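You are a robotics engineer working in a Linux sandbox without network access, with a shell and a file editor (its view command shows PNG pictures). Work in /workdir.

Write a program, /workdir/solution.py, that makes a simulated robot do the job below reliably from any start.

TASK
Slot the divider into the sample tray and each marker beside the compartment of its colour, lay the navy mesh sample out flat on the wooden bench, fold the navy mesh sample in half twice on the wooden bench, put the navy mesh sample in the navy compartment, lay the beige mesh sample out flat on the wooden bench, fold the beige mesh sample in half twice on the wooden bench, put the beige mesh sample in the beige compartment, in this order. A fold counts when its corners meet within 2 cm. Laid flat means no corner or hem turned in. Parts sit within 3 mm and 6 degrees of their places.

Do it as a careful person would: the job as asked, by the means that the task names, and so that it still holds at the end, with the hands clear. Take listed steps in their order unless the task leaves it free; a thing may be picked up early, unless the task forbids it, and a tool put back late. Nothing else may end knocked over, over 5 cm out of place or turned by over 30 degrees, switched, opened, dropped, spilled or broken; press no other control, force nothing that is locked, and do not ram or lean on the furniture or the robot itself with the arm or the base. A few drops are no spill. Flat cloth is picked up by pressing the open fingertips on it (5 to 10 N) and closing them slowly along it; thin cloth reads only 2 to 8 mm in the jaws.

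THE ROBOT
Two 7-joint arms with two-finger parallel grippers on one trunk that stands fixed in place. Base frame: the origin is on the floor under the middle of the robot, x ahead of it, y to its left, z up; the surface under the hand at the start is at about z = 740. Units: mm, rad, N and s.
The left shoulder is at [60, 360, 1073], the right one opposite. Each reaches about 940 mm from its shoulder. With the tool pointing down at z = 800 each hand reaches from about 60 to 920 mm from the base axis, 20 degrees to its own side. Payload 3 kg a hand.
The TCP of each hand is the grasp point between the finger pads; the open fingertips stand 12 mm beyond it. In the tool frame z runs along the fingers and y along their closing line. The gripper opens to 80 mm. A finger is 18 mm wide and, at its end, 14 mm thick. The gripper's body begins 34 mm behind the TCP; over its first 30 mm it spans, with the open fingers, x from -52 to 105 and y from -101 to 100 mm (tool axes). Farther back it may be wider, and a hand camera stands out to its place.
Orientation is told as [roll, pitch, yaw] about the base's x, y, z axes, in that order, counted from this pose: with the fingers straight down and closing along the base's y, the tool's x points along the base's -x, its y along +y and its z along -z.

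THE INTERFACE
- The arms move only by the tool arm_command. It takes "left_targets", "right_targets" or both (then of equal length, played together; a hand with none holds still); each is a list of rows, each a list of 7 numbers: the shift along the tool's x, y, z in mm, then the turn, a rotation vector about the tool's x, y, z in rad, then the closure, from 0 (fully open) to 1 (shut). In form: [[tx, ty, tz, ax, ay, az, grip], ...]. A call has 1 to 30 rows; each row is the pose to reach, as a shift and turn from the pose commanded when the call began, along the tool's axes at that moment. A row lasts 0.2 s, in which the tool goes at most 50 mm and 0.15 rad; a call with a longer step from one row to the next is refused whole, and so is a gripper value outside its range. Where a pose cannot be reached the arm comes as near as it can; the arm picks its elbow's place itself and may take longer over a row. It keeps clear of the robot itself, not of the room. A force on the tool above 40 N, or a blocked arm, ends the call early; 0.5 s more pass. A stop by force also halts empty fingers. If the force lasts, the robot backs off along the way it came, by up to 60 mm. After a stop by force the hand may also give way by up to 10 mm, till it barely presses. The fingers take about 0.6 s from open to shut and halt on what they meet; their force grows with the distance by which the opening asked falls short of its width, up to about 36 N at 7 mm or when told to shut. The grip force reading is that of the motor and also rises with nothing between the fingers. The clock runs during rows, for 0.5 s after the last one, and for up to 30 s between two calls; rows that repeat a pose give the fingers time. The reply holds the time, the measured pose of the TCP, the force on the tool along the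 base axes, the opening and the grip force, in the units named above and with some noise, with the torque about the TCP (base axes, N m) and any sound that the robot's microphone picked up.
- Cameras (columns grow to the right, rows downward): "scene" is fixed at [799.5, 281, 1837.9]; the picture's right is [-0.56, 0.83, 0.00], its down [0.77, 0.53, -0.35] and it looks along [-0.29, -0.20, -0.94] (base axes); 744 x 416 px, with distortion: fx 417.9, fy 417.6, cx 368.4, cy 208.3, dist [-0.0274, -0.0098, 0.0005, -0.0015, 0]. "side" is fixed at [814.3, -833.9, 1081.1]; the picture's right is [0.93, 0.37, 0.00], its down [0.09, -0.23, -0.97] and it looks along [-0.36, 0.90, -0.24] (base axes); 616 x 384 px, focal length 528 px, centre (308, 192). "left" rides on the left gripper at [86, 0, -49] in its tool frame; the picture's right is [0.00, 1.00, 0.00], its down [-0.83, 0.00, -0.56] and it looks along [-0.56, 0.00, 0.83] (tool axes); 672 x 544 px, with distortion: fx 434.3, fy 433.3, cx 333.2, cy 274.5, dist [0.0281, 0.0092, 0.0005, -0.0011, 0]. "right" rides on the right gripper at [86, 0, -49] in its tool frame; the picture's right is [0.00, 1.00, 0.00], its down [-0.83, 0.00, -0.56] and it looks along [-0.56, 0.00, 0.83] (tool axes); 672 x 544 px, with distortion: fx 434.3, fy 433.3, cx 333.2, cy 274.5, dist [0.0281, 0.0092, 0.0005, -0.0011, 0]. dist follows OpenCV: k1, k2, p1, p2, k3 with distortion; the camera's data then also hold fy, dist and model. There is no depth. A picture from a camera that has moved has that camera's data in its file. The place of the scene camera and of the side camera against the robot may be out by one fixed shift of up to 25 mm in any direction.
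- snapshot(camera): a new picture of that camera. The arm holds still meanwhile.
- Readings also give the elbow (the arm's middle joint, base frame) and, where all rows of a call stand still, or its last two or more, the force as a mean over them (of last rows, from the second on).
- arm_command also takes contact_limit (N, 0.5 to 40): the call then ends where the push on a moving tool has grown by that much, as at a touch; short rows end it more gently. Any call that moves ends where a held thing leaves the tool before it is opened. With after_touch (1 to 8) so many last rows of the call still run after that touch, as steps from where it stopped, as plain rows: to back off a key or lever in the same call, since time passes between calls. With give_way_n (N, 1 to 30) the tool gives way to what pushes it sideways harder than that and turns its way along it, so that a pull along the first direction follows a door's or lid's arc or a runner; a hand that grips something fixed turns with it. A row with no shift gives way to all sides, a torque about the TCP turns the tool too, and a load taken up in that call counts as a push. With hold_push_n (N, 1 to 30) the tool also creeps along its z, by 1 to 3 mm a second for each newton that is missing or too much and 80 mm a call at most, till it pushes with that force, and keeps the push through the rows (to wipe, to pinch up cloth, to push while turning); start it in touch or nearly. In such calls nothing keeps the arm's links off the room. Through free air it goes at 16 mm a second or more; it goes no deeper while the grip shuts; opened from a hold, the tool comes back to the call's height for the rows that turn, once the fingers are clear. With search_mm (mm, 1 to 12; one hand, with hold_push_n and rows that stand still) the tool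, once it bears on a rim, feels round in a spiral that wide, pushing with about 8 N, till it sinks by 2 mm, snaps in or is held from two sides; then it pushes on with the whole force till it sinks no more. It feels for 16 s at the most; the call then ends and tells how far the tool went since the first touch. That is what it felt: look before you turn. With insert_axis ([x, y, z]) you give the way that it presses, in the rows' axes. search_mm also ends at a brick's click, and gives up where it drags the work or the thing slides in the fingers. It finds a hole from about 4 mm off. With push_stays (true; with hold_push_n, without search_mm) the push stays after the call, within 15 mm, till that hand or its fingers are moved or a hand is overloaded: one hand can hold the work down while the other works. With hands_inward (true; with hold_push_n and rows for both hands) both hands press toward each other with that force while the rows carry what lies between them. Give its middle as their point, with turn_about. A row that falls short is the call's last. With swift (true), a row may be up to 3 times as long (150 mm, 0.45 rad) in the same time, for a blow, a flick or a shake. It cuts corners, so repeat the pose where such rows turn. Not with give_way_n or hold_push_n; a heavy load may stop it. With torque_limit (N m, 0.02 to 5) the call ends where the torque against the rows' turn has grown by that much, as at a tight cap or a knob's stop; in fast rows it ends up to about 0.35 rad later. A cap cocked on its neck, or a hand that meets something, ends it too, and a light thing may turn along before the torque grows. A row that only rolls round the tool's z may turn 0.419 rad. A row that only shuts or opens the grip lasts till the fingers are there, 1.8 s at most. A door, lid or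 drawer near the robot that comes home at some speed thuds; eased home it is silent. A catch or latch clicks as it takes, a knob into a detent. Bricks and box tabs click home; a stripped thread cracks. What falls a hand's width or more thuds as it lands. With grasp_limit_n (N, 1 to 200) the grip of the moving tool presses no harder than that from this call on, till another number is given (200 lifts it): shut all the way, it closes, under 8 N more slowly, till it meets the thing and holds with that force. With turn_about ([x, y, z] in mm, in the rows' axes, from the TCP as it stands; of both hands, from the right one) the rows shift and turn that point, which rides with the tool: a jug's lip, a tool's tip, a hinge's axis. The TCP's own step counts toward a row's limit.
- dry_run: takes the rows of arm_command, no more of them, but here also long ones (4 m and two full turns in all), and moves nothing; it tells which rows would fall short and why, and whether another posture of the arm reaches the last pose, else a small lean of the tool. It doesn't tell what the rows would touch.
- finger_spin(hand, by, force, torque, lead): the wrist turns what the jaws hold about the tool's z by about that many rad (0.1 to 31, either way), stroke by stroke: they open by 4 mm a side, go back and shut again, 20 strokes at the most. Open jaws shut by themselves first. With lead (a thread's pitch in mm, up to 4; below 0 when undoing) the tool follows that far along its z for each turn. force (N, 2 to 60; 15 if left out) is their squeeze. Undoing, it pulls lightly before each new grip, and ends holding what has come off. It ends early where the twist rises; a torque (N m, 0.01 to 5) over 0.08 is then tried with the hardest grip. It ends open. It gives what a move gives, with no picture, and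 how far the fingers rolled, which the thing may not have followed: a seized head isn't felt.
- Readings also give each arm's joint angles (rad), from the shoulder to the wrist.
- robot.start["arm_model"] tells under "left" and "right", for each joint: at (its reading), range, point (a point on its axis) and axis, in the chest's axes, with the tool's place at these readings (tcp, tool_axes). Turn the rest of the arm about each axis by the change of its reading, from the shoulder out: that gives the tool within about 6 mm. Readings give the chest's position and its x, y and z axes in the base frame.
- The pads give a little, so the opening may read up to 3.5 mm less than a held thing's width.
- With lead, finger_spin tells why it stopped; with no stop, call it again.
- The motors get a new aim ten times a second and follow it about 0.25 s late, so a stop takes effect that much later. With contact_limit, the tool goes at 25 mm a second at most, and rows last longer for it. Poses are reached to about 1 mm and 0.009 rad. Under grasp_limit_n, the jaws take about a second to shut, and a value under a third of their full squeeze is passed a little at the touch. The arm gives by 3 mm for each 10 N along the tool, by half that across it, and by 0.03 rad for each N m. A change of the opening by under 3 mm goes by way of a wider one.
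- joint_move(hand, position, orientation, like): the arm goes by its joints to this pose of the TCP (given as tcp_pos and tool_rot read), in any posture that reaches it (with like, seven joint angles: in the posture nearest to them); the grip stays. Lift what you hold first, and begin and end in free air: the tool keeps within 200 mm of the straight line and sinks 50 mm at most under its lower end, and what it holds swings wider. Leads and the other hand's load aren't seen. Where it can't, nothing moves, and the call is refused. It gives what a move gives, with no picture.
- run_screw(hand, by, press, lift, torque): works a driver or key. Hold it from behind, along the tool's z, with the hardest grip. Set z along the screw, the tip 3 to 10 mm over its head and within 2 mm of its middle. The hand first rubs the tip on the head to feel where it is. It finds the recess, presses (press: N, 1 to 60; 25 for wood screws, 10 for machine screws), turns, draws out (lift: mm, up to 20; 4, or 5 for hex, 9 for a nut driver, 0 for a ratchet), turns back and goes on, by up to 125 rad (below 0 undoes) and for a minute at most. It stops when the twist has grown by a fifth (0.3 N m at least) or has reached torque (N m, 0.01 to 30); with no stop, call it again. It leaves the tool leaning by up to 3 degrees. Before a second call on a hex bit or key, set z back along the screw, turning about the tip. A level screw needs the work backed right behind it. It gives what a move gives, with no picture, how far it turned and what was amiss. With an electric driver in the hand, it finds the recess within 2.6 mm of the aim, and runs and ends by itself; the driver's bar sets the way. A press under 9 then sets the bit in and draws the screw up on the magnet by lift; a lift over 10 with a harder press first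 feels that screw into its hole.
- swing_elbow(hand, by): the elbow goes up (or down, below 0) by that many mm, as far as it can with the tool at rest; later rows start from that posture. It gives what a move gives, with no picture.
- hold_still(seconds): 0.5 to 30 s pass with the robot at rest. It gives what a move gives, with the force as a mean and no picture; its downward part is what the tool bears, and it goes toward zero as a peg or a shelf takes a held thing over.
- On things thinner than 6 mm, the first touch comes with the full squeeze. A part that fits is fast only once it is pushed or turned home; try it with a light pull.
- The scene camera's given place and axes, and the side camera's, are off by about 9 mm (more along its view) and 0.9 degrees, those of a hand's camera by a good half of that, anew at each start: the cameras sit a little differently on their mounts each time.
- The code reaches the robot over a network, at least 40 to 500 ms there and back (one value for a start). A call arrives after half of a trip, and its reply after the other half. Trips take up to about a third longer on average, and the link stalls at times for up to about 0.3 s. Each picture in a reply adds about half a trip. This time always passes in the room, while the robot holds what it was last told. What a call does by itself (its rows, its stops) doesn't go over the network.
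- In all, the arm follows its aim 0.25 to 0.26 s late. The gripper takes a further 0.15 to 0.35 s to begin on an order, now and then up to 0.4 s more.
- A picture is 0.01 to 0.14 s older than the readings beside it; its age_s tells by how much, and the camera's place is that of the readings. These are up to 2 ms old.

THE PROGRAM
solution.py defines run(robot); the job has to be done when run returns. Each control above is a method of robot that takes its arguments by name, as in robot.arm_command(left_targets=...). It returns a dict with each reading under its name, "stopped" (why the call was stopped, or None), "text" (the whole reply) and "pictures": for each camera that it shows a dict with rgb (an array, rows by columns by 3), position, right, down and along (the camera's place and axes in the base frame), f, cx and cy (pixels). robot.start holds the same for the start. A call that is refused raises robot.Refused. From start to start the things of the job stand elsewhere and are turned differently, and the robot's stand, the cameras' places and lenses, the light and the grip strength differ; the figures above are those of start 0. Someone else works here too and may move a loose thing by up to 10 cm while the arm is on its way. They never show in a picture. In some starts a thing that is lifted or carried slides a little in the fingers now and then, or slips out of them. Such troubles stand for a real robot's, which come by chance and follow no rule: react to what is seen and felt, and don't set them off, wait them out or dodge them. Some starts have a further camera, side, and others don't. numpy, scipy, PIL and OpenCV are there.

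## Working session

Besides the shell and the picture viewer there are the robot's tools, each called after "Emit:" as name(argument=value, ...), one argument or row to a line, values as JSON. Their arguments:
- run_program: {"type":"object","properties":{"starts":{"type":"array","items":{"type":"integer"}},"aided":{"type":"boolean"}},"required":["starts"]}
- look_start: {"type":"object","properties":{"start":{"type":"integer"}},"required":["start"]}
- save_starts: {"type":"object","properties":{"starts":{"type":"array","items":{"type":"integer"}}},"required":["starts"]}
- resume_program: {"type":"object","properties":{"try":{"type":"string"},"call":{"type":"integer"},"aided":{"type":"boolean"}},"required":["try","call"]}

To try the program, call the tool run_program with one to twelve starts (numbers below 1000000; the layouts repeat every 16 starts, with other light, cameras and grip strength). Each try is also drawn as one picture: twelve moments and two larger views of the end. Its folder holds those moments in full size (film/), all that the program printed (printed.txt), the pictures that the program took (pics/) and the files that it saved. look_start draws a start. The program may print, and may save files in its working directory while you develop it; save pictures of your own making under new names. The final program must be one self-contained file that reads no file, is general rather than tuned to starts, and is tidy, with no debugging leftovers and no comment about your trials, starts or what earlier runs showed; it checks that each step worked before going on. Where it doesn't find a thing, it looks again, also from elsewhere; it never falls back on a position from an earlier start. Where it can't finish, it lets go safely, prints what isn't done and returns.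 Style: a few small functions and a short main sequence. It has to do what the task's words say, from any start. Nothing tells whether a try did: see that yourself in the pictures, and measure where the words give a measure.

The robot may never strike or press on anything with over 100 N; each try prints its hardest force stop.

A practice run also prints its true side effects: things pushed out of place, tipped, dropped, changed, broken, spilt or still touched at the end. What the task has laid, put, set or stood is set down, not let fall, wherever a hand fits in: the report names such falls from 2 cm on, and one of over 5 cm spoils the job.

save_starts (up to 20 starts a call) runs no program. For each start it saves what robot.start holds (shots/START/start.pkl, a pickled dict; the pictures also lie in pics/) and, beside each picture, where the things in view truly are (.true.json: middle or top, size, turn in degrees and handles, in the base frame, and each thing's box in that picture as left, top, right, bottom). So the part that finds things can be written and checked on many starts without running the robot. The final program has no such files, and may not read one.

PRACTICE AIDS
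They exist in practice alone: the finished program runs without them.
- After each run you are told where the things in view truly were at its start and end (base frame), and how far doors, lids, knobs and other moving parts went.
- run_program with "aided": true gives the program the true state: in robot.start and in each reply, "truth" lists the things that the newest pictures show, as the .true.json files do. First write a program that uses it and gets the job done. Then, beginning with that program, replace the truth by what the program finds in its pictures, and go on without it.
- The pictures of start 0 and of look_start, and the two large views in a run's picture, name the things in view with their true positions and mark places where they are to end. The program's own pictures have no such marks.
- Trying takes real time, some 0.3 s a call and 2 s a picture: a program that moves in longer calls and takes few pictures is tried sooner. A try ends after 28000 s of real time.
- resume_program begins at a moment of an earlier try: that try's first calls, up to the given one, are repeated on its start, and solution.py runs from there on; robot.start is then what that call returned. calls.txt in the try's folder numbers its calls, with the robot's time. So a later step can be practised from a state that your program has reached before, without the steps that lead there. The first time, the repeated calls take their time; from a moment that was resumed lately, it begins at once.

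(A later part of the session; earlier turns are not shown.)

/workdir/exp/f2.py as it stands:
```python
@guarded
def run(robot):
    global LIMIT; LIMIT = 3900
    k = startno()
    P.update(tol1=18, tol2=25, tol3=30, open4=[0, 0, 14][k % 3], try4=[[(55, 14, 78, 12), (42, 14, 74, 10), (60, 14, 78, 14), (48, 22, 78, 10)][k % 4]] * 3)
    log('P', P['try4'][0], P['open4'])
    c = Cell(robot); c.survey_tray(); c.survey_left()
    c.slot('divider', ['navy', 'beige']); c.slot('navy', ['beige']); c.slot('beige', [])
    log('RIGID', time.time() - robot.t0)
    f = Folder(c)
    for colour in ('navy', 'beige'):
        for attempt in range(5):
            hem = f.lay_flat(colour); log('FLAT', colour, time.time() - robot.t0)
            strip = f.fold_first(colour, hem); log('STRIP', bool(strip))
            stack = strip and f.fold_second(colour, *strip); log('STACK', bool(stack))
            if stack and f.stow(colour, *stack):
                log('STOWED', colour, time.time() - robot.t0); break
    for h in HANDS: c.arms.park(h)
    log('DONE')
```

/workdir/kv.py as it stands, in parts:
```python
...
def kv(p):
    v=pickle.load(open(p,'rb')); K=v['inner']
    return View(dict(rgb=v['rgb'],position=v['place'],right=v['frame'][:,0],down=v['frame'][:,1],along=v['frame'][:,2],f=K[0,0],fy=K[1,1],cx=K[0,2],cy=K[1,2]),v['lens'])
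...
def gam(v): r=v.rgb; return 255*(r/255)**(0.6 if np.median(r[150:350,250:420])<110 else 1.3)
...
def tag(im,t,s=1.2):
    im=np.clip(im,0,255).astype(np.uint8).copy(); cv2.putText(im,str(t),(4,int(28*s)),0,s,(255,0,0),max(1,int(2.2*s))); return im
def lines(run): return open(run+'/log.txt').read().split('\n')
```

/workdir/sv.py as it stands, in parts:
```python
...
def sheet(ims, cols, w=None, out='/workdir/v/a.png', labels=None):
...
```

View /workdir/v/a.png

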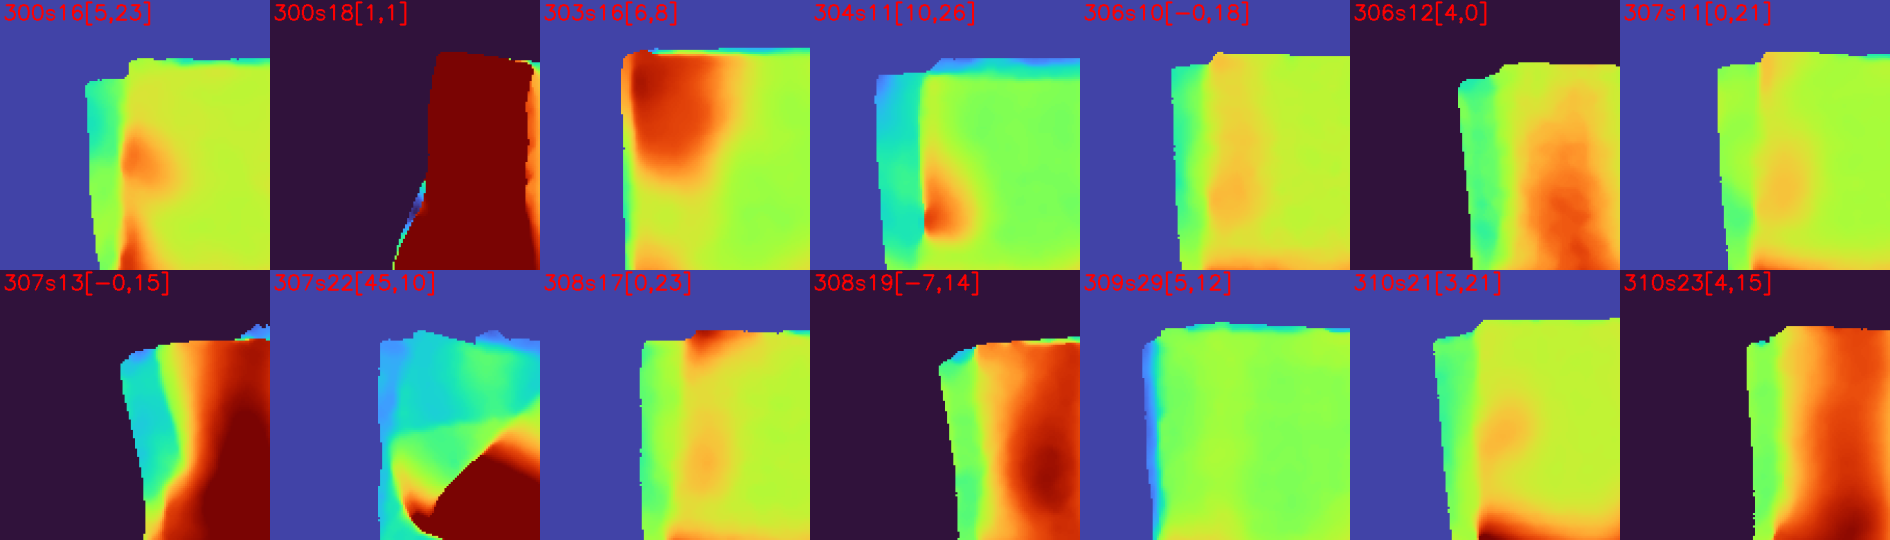

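```bash
cd /workdir
python3 - <<'E'
exec(open('kv.py').read())
ims=[]
for s in (300,303,306,307,308,309,310):
    p=f'runs/045_start{s}/navyhang.pkl'
    if os.path.exists(p): ims.append(tag(gam(kv(p)),s))
    L=lines(f'runs/045_start{s}'); i=[k for k,l in enumerate(L) if l.startswith('pinched') and l.endswith(' 4')][0]
    print(s,*[re.sub(r'stopped.* r \[',' r [',l)[11:90] for l in L[i-3:i]+L[i+1:i+6] if 'arm_c' in l],sep='\n')
sheet(ims,3,w=560)
E
```

```text
300
c 7s t=997  r [583.6, -59.5, 764.2] f[-0.5, 0.8, 1.6] w76.7
c 6s t=999  r [584.2, -59.3, 761.9] f[-1.9, -0.4, 11.0] w76.4
c 24s t=1002  r [585.3, -31.1, 762.7] f[-0.3, -3.9, 12.7] w12.3
c 30s t=1008  r [538.1, -229.5, 892.7] f[0.4, -0.3, -0.4] w11.6
c 22s t=1012  r [537.1, -327.6, 778.6] f[-0.8, -1.0, 3.2] w11.5
c 11s t=1013  r [537.1, -327.5, 778.5] f[-0.5, -1.4, 4.1] w11.5
c 19s t=1016  r [536.8, -356.8, 770.2] f[1.1, 1.9, 2.2] w78.4
303
_c 8s t=2050  r [530.1, -88.9, 765.1] f[0.4, -0.7, 2.8] w79.8
_c 7s t=2051  r [530.3, -88.7, 763.6] f[-1.7, -0.8, 9.4] w77.3
_c 24s t=2055  r [530.5, -59.7, 764.3] f[0.0, -2.1, 8.9] w17.3
_c 41s t=2060  r [459.2, -268.8, 894.1] f[1.8, 0.0, -0.7] w16.7
306
c 5s t=1093  r [483.0, -34.4, 764.5] f[0.4, 0.4, 2.6] w76.5
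c 6s t=1094  r [483.2, -34.6, 762.0] f[-2.8, -1.8, 12.7] w76.1
c 21s t=1098  r [483.9, -5.8, 762.8] f[1.5, -4.6, 13.8] w14.6
c 32s t=1103  r [427.0, -227.0, 893.8] f[-0.5, -0.5, -1.0] w14.4
c 20s t=1107  r [427.6, -323.4, 776.4] f[0.3, -1.6, 0.5] w14.4
c 8s t=1108  r [427.9, -323.3, 774.2] f[0.8, -0.8, 0.9] w14.5
c 22s t=1111  r [427.0, -353.6, 769.8] f[-0.1, 1.5, 3.8] w78.6
307
c 6s t=904  r [485.3, -173.8, 764.4] f[0.5, 0.7, 1.4] w74.5
c 6s t=905  r [486.1, -173.8, 762.4] f[-1.6, -1.5, 8.8] w77.5
c 19s t=909  r [485.7, -143.4, 763.2] f[-0.1, -2.9, 10.4] w16.4
c 34s t=914  r [406.5, -361.9, 894.4] f[0.8, -0.2, -0.2] w15.8
c 27s t=918  r [409.9, -456.1, 777.8] f[0.0, 0.4, 1.0] w15.3
c 8s t=920  r [409.9, -454.8, 776.1] f[0.6, -1.2, 2.1] w15.3
c 22s t=923  r [410.0, -485.5, 775.1] f[-0.2, -0.3, 1.2] w78.4
308
c 6s t=1100  r [524.1, -27.8, 764.2] f[0.7, 0.9, 1.7] w77.0
c 6s t=1101  r [524.6, -27.5, 762.2] f[-3.3, -0.2, 10.9] w77.1
c 22s t=1104  r [525.8, 1.5, 762.9] f[-0.4, -3.8, 11.6] w19.6
c 35s t=1110  r [467.0, -221.6, 894.0] f[0.3, -0.2, 0.7] w14.0
c 22s t=1113  r [468.2, -316.5, 777.4] f[-0.5, -0.1, 0.9] w14.2
c 10s t=1114  r [468.1, -316.1, 773.3] f[-0.5, -1.1, 1.8] w14.1
c 21s t=1118  r [468.5, -338.7, 769.4] f[-0.8, 0.7, 3.4] w64.4
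309
c 6s t=1655  r [474.4, -37.2, 764.2] f[0.6, 0.4, 1.9] w73.8
c 8s t=1657  r [474.4, -37.6, 762.8] f[-2.0, 0.8, 10.2] w73.8
c 26s t=1660  r [475.0, -10.0, 763.5] f[-1.8, -3.3, 10.3] w13.5
c 41s t=1666  r [414.0, -225.0, 892.1] f[0.3, -0.2, -0.8] w13.3
c 24s t=1670  r [415.5, -320.2, 780.8] f[-0.7, 0.1, 2.3] w13.2
c 11s t=1672  r [415.2, -320.2, 780.2] f[0.1, -0.4, 3.2] w13.2
310
c 4s t=1326  r [498.0, -252.0, 764.3] f[-0.6, -1.2, 2.3] w80.0
c 7s t=1327  r [498.7, -251.2, 761.9] f[-0.9, 0.9, 11.6] w76.8
c 23s t=1331  r [498.2, -222.5, 762.6] f[1.3, -3.7, 13.9] w14.6
c 33s t=1336  r [430.9, -425.3, 891.8] f[0.6, -0.3, -0.3] w14.1
c 19s t=1340  r [429.2, -524.2, 779.9] f[-1.1, 0.2, 0.5] w14.1
c 7s t=1342  r [429.1, -523.9, 774.6] f[0.1, -0.8, 0.2] w14.0
c 18s t=1345  r [428.8, -553.1, 769.7] f[0.4, 1.0, 2.7] w78.3
```

View /workdir/v/a.png

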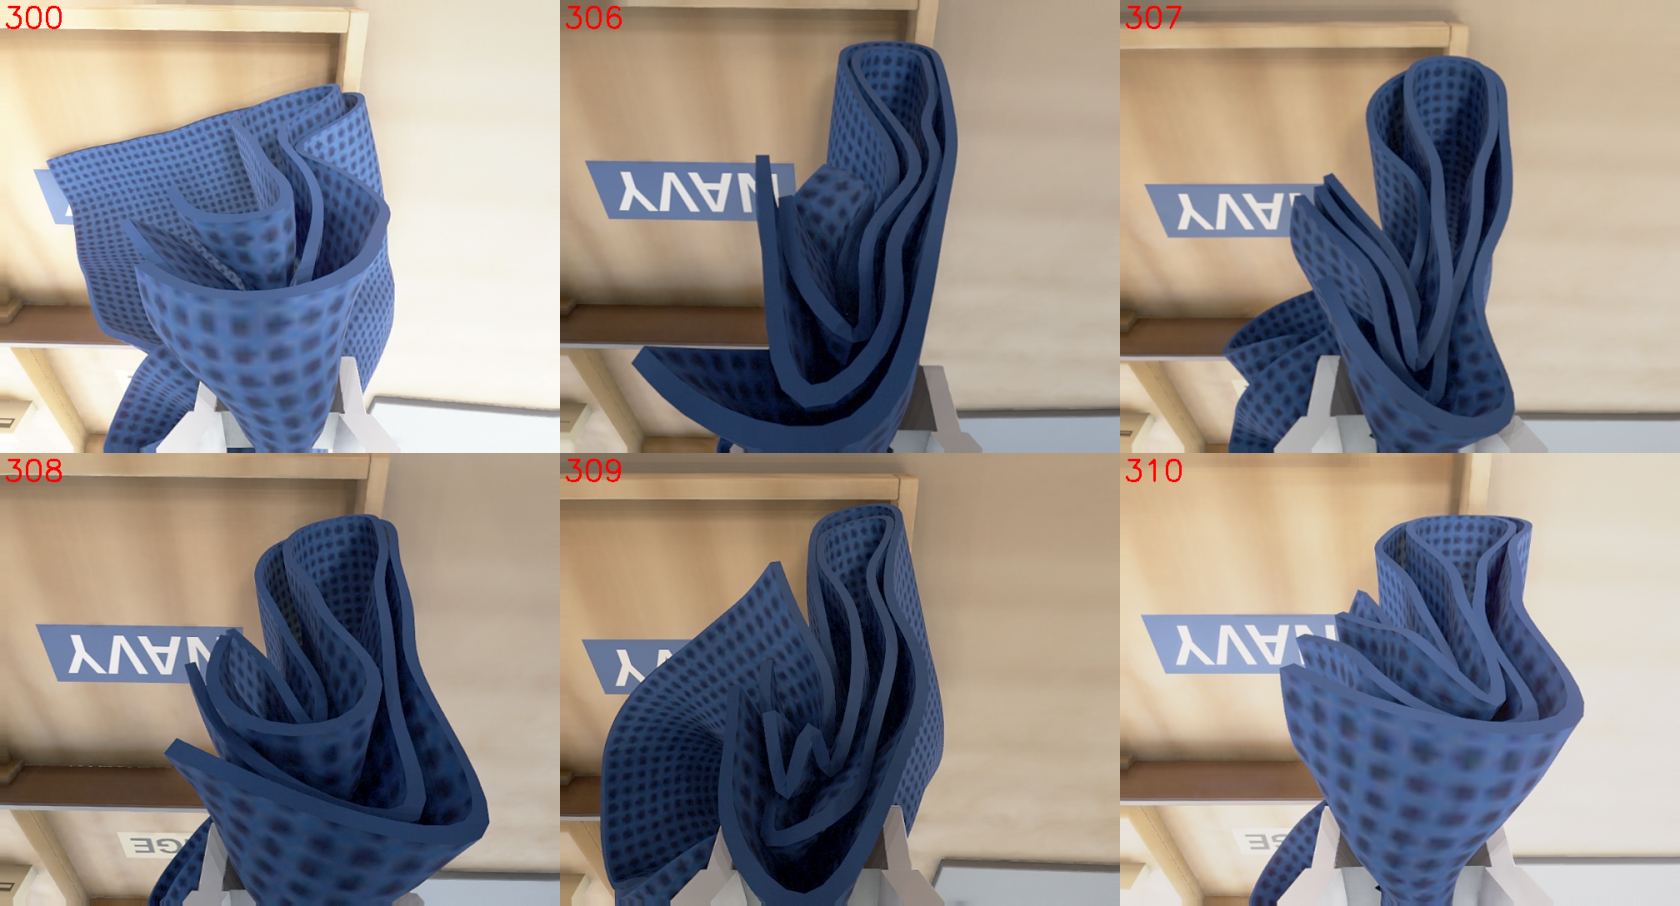

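```bash
cd /workdir; wc -l lib/*.py exp/f2.py; cat lib/00_head.py lib/dev.py lib/10_arms.py lib/20_view.py
```

```text
   85 lib/00_head.py
  168 lib/10_arms.py
  103 lib/20_view.py
  105 lib/30_rigid.py
   34 lib/35_tray.py
  138 lib/36_parts.py
   79 lib/40_grasp.py
  304 lib/50_cell.py
  194 lib/60_cloth.py
  433 lib/70_fold.py
   55 lib/dev.py
   19 exp/f2.py
 1717 total
"""Fits out the sample tray, then lays out, folds and stows the two mesh samples.

Units are mm, rad and N, all in the robot's base frame.
"""
from functools import cached_property
from typing import NamedTuple

import cv2
import numpy as np
from scipy import ndimage
from scipy.optimize import least_squares
from scipy.spatial.transform import Rotation

HANDS = ("left", "right")
SIDE = {"left": 1, "right": -1}
OTHER = {"left": "right", "right": "left"}
UP = np.array([0.0, 0.0, 1.0])
BENCH = 740.0
TIP = 12.0                              # the fingertips stand this far beyond the TCP
LENS = np.array([86.0, 0.0, -49.0])     # a hand's camera in its tool frame
LENS_PITCH = 0.594                      # the camera looks this far ahead of the fingers


class Trouble(Exception):
    """A step cannot be done."""


# ---------------------------------------------------------------- geometry

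def vec(*values):
    return np.array(values, float)


def at(point, z):
    return vec(point[0], point[1], z)


def heading(angle):
    return vec(np.cos(angle), np.sin(angle), 0)


def bearing(direction):
    return np.arctan2(direction[1], direction[0])


def span(a, b=(0, 0)):
    """Distance in the plane of the bench."""
    return np.hypot(a[0] - b[0], a[1] - b[1])


def wrap(angle, period=2 * np.pi, middle=0.0):
    return (angle - middle + period / 2) % period - period / 2 + middle


def spin(rotation_vector):
    return cv2.Rodrigues(np.array(rotation_vector, float))[0]


def turn_of(matrix):
    return Rotation.from_matrix(matrix).as_rotvec()


def yawed(angles):
    return Rotation.from_rotvec(np.multiply.outer(angles, UP)).as_matrix()


def lattice(*ranges):
    return np.stack(np.meshgrid(*ranges, indexing="ij"), -1).reshape(-1, len(ranges))


def grid(centre, reach, step):
    steps = np.arange(-reach, reach + step / 2, step)
    return centre + lattice(steps, steps, [0])


def combine(centres, axes):
    """Every centre with every set of axes."""
    return np.repeat(centres, len(axes), 0), np.tile(axes, (len(centres), 1, 1))


def tool(yaw=0.0, pitch=0.0, roll=0.0):
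    """Axes of a hand; with no pitch and roll its fingers point straight down."""
    return Rotation.from_euler("xyz", [roll, pitch, yaw]).as_matrix() * [-1, 1, -1]


import os, time, pickle
def log(*a):
    with open('log.txt','a') as f: print(*[np.round(x,2).tolist() if isinstance(x,np.ndarray) else round(float(x),3) if isinstance(x,(float,np.floating)) else x for x in a], file=f)
def startno(): return int(os.getcwd().split('start')[-1].split('_')[0])
def runno(): return int(os.path.basename(os.getcwd()).split('_')[0])
TRUTH = {}; LIMIT = 900
class Spy:
    def __init__(s, robot):
        s.r = robot; s.start = robot.start; s.Refused = robot.Refused; s.n = 0; s.note(robot.start); s.t0 = time.time()
    def note(s, rep):
        for t in (rep.get('truth') or []):
            if isinstance(t, dict): TRUTH[t['name']] = t
    def __getattr__(s, name):
        def call(**kw):
            if time.time()-s.t0 > LIMIT: raise SystemExit('dev time limit')
            t = time.time(); rep = getattr(s.r, name)(**kw); s.note(rep); s.n += 1
            if name == 'snapshot':
                log('  #%d snap %s' % (s.n, kw['camera']))
                if rep.get('truth'): pickle.dump(dict(TRUTH), open('truth_%03d.pkl' % s.n, 'wb'))
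            elif 'time' in rep:
                hs = [h for h in HANDS if h+'_targets' in kw or kw.get('hand') == h]
                log('  #%d %s %.0fs t=%.0f' % (s.n, name[:5], time.time()-t, rep['time']), (rep['stopped'] or '')[:160], *['%s %s f%s w%s' % (h[0], rep[h+'_tcp_pos'], rep[h+'_contact_force'], rep[h+'_grip_width']) for h in hs], *([l for l in rep['text'].split('\n') if 'first touch' in l or 'sound' in l or 'hear' in l]))
            return rep
        return call

NM={'divider':'tray divider','navy':'navy marker','beige':'beige marker'}
def truth(n, pose):
    t = TRUTH.get(NM[n])
    return ('err', pose[0]-t['centre'], t['tilt']) if t else ()
def keep(name, v):
    pickle.dump(dict(rgb=v.rgb.astype(np.uint8), place=v.place, frame=v.frame, inner=v.inner, lens=v.lens.copy()), open(name+'.pkl','wb'))

NSHOW=[0]
def show(m, colour):
    t=m.tone; im=np.clip((280*np.exp(t)-12)/(1+np.exp(t)),0,255); im=np.clip((im-im[m.seen].mean())*1.3+140,0,255).astype(np.uint8); im[~m.seen]//=3
    Q=lambda p:(int(round(p[1]-m.origin[1])),int(round(p[0]-m.origin[0])))
    if m.area:
        for p in m.outline[::3]: im[Q(p)[::-1]]=(255,0,0)
    for c in m.corners:
        for l in c.legs: cv2.line(im,Q(c.point),Q(c.point+l*c.clear),(0,255,0),1)
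        cv2.putText(im,str(int(c.clear)),Q(c.point+c.legs.sum(0)*25),0,0.6,(255,255,0),2)
    NSHOW[0]+=1; [keep('s%02d_%d'%(NSHOW[0],k),v) for k,v in enumerate(m.views)]; cv2.imwrite('s%02d.jpg'%NSHOW[0], im[...,::-1])
    if m.area and len(im)>300: b=m.box(); log('see s%02d'%NSHOW[0], colour, int(m.area), m.whole, b[0][:2].round(), round(b[3]), round(b[4]), round(np.degrees(bearing(b[1])),1), [int(c.clear) for c in m.corners], 'FLAT'*bool(m.is_flat()))
NOB=[0]
def oblique(f, colour, c):
    f.arms.park('left'); tray = c[1] < f.side - 250
    v=f.arms.look('right', at(c,750+6*tray)+[8,8,0], 170, 0.6 if tray else 0.85, 0.9); NOB[0]+=1
    if v: keep('ob%02d'%NOB[0], v); log('oblique', NOB[0])
def guarded(fn):
    def run(robot):
        import traceback
        try: fn(Spy(robot))
        except Trouble as e: log('TROUBLE', e)
        except Exception: log('CRASH', traceback.format_exc()); print('CRASH')
    return run
# ---------------------------------------------------------------- arms

class Arms:
    """Moves the hands to poses in the base frame and keeps the newest readings."""

    def __init__(self, robot):
        self.robot = robot
        self.now = robot.start
        self.chest = np.array(robot.start["chest position"])
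        self.model = robot.start["arm_model"]
        self.gap = {hand: min(80.0, robot.start[hand + "_grip_width"]) for hand in HANDS}
        self.lens = {hand: np.zeros(6) for hand in HANDS}
        self.parking = {hand: vec(400, 690 * SIDE[hand], BENCH + 380) for hand in HANDS}

    def pos(self, hand):
        return np.array(self.now[hand + "_tcp_pos"])

    def axes(self, hand):
        roll, pitch, yaw = self.now[hand + "_tool_rot"]
        return tool(yaw, pitch, roll)

    def width(self, hand):
        return self.now[hand + "_grip_width"]

    def weight(self, hand):
        self.now = self.robot.hold_still(seconds=1.0)
        return -self.now.get(hand + "_mean force", self.now[hand + "_contact_force"])[2]

    def shoulder(self, hand):
        return self.chest + self.model[hand]["point"][1]

    def forward(self, hand, joints, links=7):
        """The pose of the hand at these joint angles; with fewer links, the place of the joint after them."""
        model = self.model[hand]
        pos, axes = np.array([*model["point"], model["tcp"]][links]), np.array(model["tool_axes"]).T
        for i in reversed(range(links)):
            turn = spin(np.multiply(model["axis"][i], joints[i] - model["at"][i]))
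            pos, axes = turn @ (pos - model["point"][i]) + model["point"][i], turn @ axes
        return pos + self.chest, axes

    def posture(self, hand, pos, axes):
        """Elbow-up joint angles for a pose, well inside their ranges and with the elbow clear of the trunk, or None."""
        low, high = np.array(self.model[hand]["range"]).T + [[0.12], [-0.12]]
        low[3] = 0.6
        swing = -SIDE[hand] * bearing(pos - self.shoulder(hand))
        roll = wrap(SIDE[hand] * (bearing(axes[:, 1]) - np.pi / 2) + swing, middle=(low[6] + high[6]) / 2)
        joints = easy = np.clip([swing, 0.3, 0, 1.9, 0, 1.0, roll], low + 0.01, high - 0.01)

        def misfit(joints, stiffness):
            p, a = self.forward(hand, joints)
            return np.r_[p - pos, 200 * cv2.Rodrigues(a @ axes.T)[0].ravel(), (joints - easy) * [1, .1, 1.5, .1, 1, .1, .1] * stiffness]

        for stiffness in (30, 1):
            fit = least_squares(misfit, joints, bounds=(low, high), max_nfev=20, ftol=1e-3, args=[stiffness])
            joints = fit.x
        return joints if np.linalg.norm(fit.fun[:6]) < 2 and span(self.forward(hand, joints, 3)[0]) > 185 else None

    def reaches(self, hand, pos, axes):
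        return self.posture(hand, pos, axes) is not None

    def apart(self, poses):
        """The least distance between the middle lines of the two forearms and wrists, at poses that they reach."""
        lines = []
        for hand, (pos, axes) in poses.items():
            joints = self.posture(hand, pos, axes)
            chain = [self.forward(hand, joints, links)[0] for links in (3, 5, 6)] + [pos - 100 * axes[:, 2]]
            lines.append(np.linspace(chain[:-1], chain[1:], 12).reshape(-1, 3))
        return np.linalg.norm(lines[0][:, None] - lines[1], axis=2).min()

    def glide(self, ways, step=35, rows=1, **options):
        """Takes each hand through its list of (position, axes, gap); what is None or left out stays."""
        poses = {hand: [(self.pos(hand), self.axes(hand), self.gap[hand])] for hand in ways}
        for leg in zip(*ways.values()):
            starts = [poses[hand][-1] for hand in ways]
            ends = [[old if new is None else new for old, new in zip(start, (*goal, None, None))]
                    for start, goal in zip(starts, leg)]
            turns = [turn_of(a[1].T @ b[1]) for a, b in zip(starts, ends)]
            count = int(np.ceil(max(rows, *[np.linalg.norm(turn) / 0.14 for turn in turns],
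                                    *[np.linalg.norm(b[0] - a[0]) / step for a, b in zip(starts, ends)])))
            for hand, a, b, turn in zip(ways, starts, ends, turns):
                poses[hand] += [(a[0] + (b[0] - a[0]) * u, a[1] @ spin(turn * u), a[2] + (b[2] - a[2]) * u)
                                for u in np.arange(1, count + 1) / count]
        for first in range(0, len(poses[hand]) - 1, 30):
            targets = {}
            for hand, path in poses.items():
                origin, frame, _ = path[first]
                targets[hand + "_targets"] = [
                    [*(frame.T @ (p - origin)).tolist(), *turn_of(frame.T @ a).tolist(), float(np.clip(1 - gap / 80, 0, 1))]
                    for p, a, gap in path[first + 1:first + 31]]
                self.gap[hand] = path[first:first + 31][-1][2]
            self.now = self.robot.arm_command(**targets, **options)
            if self.now["stopped"]:
                return False
        return True

    def move(self, hand, pos=None, axes=None, gap=None, **options):
        return self.glide({hand: [(pos, axes, gap)]}, **options)

    def shift(self, hand, by, **options):
        return self.move(hand, self.pos(hand) + by, **options)

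    def settle(self, hand, pos, axes):
        """Moves to a pose, and again while it is off by over a millimetre."""
        for _ in range(3):
            if not self.move(hand, pos, axes, step=20, rows=3) or np.linalg.norm(pos - self.pos(hand)) < 1:
                break

    def touch(self, hand, pos, axes=None, limit=4):
        """Moves gently toward a pose; tells whether it met something on the way."""
        return not self.move(hand, pos, axes, step=5, contact_limit=limit)

    def carry(self, hand, pos, axes):
        """Goes straight to a pose; the hand turns the way round that its wrist allows."""
        start, joints = self.pos(hand), np.array(self.now[hand + "_joint angles"])
        change = self.posture(hand, pos, axes)
        if change is None:
            return False
        way = [(start + (pos - start) * u, self.forward(hand, joints + (change - joints) * u)[1]) for u in (1 / 3, 2 / 3)]
        return self.glide({hand: way + [(pos, axes)]}, step=30) and np.linalg.norm(pos - self.pos(hand)) < 15

    def travel(self, hand, pos, axes):
        """Goes through free air to a pose, and arrives with the elbow up."""
        joints = self.posture(hand, pos, axes)
        if joints is None:
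            return False
        if self.pos(hand)[2] < BENCH + 170:
            self.move(hand, at(self.pos(hand), BENCH + 180))
        above = at(pos, max(pos[2], BENCH + 180))
        angles = Rotation.from_matrix(axes * [-1, 1, -1]).as_euler("xyz")
        try:
            self.now = self.robot.joint_move(hand=hand, position=above.tolist(), orientation=angles.tolist(),
                                             like=joints.tolist())
        except self.robot.Refused as why:
            log('refused', why)
            return False
        if above[2] > pos[2]:
            self.move(hand, pos, axes)
        return np.linalg.norm(pos - self.pos(hand)) < 15

    def park(self, hand):
        if np.linalg.norm(self.pos(hand) - self.parking[hand]) > 30:
            self.travel(hand, self.parking[hand], tool(0.3 * SIDE[hand]))

    def photo(self, hand):
        return View(self.robot.snapshot(camera=hand)["pictures"][hand], self.lens[hand])

    def look(self, hand, spot, distance, tilt=0.2, yaw=0.0):
        """A picture of a spot; the view slants more and more till the arm can take it."""
        for slant in np.arange(tilt, 1.0, 0.1):
            axes = tool(yaw, LENS_PITCH - slant - 0.13)
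            camera = spot + distance * (UP * np.cos(slant) - heading(yaw) * np.sin(slant))
            if self.travel(hand, camera - axes @ LENS, axes):
                self.now = self.robot.hold_still(seconds=0.5)
                return self.photo(hand)
        return None

    def scan(self, hand, spot, distance, tilt=0.12, yaw=0.0):
        """Three pictures of a spot from places close together, for heights; none if the arm can't take them."""
        views = [self.look(hand, spot, distance, tilt, yaw)]
        if not views[0]:
            return []
        start = self.pos(hand)
        for step in ([-0.06, -0.03, 0], [-0.05, 0.17, 0]):
            self.glide({hand: [(start + yawed(yaw) @ step * distance,), (None,)]}, rows=2)
            views.append(self.photo(hand))
        return views


# ---------------------------------------------------------------- pictures

def blur(image, sigma):
    return cv2.GaussianBlur(image, (0, 0), sigma)


def sample(image, pixels):
    """The image's values at any array of pixel positions."""
    flat = pixels.reshape(-1, 2).astype(np.float32)
    padded = np.resize(flat, (len(flat) // 1024 + 1, 1024, 2))
    values = cv2.remap(image, padded, None, cv2.INTER_LINEAR, borderMode=cv2.BORDER_REPLICATE)
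    return values.reshape(-1, *image.shape[2:])[:len(flat)].reshape(pixels.shape[:-1] + image.shape[2:])


class View:
    """A hand's picture with its camera; lens is the camera's turn and shift on its mount."""

    def __init__(self, picture, lens):
        self.lens = lens
        self.place = np.array(picture["position"], float)
        self.frame = np.array([picture["right"], picture["down"], picture["along"]], float).T
        self.inner = np.array([[picture["f"], 0, picture["cx"]],
                               [0, picture.get("fy", picture["f"]), picture["cy"]], [0, 0, 1]])
        rgb = np.asarray(picture["rgb"], np.float32)
        source, _ = cv2.initUndistortRectifyMap(self.inner, np.array(picture.get("dist", [0] * 5), float), None,
                                                self.inner, rgb.shape[1::-1], cv2.CV_32FC2)
        self.rgb = np.clip(cv2.remap(rgb, source, None, cv2.INTER_CUBIC, borderMode=cv2.BORDER_REPLICATE), 0, 255)

    def camera(self):
        """The camera's place, and the matrix that turns a line of sight into a pixel."""
        return self.place + self.frame @ self.lens[3:], self.inner @ (self.frame @ spin(self.lens[:3])).T

    def pixels(self, points):
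        place, matrix = self.camera()
        image = (points - place) @ matrix.T
        return image[..., :2] / np.maximum(image[..., 2:], 1)

    def on_plane(self, pixels, z):
        place, matrix = self.camera()
        rays = np.insert(np.reshape(pixels, (-1, 2)), 2, 1, axis=1) @ np.linalg.inv(matrix).T
        return place + rays * ((z - place[2]) / np.minimum(rays[:, 2:], -1e-3))

    def shows(self, pixels):
        """Which pixels lie in the picture and above the fingers."""
        u, v = pixels[..., 0], pixels[..., 1]
        return (u > 3) & (u < self.rgb.shape[1] - 4) & (v > 3) & (v < self.inner[1, 2] + 0.29 * self.inner[1, 1])

    @cached_property
    def tone(self):
        """Log colours, so that shade and a colour cast only add."""
        return np.log(blur(self.rgb, 0.7) + 12)

    @cached_property
    def grain(self):
        """The direction of edges at a fine and a coarse scale, as vectors of the doubled angle."""
        colours = np.dstack([self.tone, 3.5 * self.rosy]).astype(np.float32)
        gx, gy = (cv2.Sobel(colours, -1, *order, scale=1 / 8) for order in ((1, 0), (0, 1)))
        xx, xy, yy = (gx * gx).sum(2), (gx * gy).sum(2), (gy * gy).sum(2)
        field = np.dstack([xx - yy, 2 * xy]) / (xx + yy + 0.012 ** 2 + 4 * np.median(xx + yy))[..., None]
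        return blur(field, 0.8), blur(field, 3)

    @cached_property
    def detail(self):
        """The fine pattern alone, brought to one contrast wherever there is any."""
        grey = self.tone.mean(2)
        grey = grey - blur(grey, 3)
        power = blur(grey ** 2, 6)
        return grey / np.sqrt(power + 3 * np.percentile(power[:400], 10) + 1e-6)

    @cached_property
    def blue(self):
        """How much bluer than the bench each pixel is."""
        blueness = self.tone[..., 2] - self.tone[..., 0]
        return blueness - np.percentile(blueness[:400], 30)

    @cached_property
    def light(self):
        """How much brighter than the bench each pixel is."""
        return self.tone[..., 1] - np.percentile(self.tone[:400, :, 1], 60)

    @cached_property
    def rosy(self):
        """How much less green than the bench each pixel is, against its red and blue."""
        rosiness = blur(self.tone[..., 0] + self.tone[..., 2] - 2 * self.tone[..., 1], 0.8)
        return rosiness - np.percentile(rosiness[:400], 60)

    @cached_property
    def brown(self):
        """From 0 to 1: how surely each pixel is the divider's dark brown, and not shaded wood."""
        return np.clip(12 * self.rosy - self.light - 0.7, 0, 1) * (self.light < -0.1) * (self.blue < 0.6)

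    def room_at(self, spots):
        """How far each of these spots of the bench is from the nearest thing on it, or from what is out of sight."""
        slope = np.hypot(*(np.linalg.norm(cv2.Sobel(self.tone, -1, *order, scale=1 / 8), axis=2) for order in ((1, 0), (0, 1))))
        taken = (blur(slope, 1) > 0.035 + 2 * np.median(slope)) | (self.blue > 0.5)
        corner = spots.min(0) - [200, 200, 0]
        ground = lattice(*(np.arange(corner[k], spots[:, k].max() + 200, 2) for k in (0, 1)), [BENCH])
        pixels = self.pixels(ground)
        free = self.shows(pixels) & (sample(taken.astype(np.float32), pixels) < 0.5)
        room = 2 * ndimage.distance_transform_edt(free.reshape(len(np.unique(ground[:, 0])), -1))
        return room[tuple(((spots - corner)[:, :2] / 2).astype(int).T)]
```

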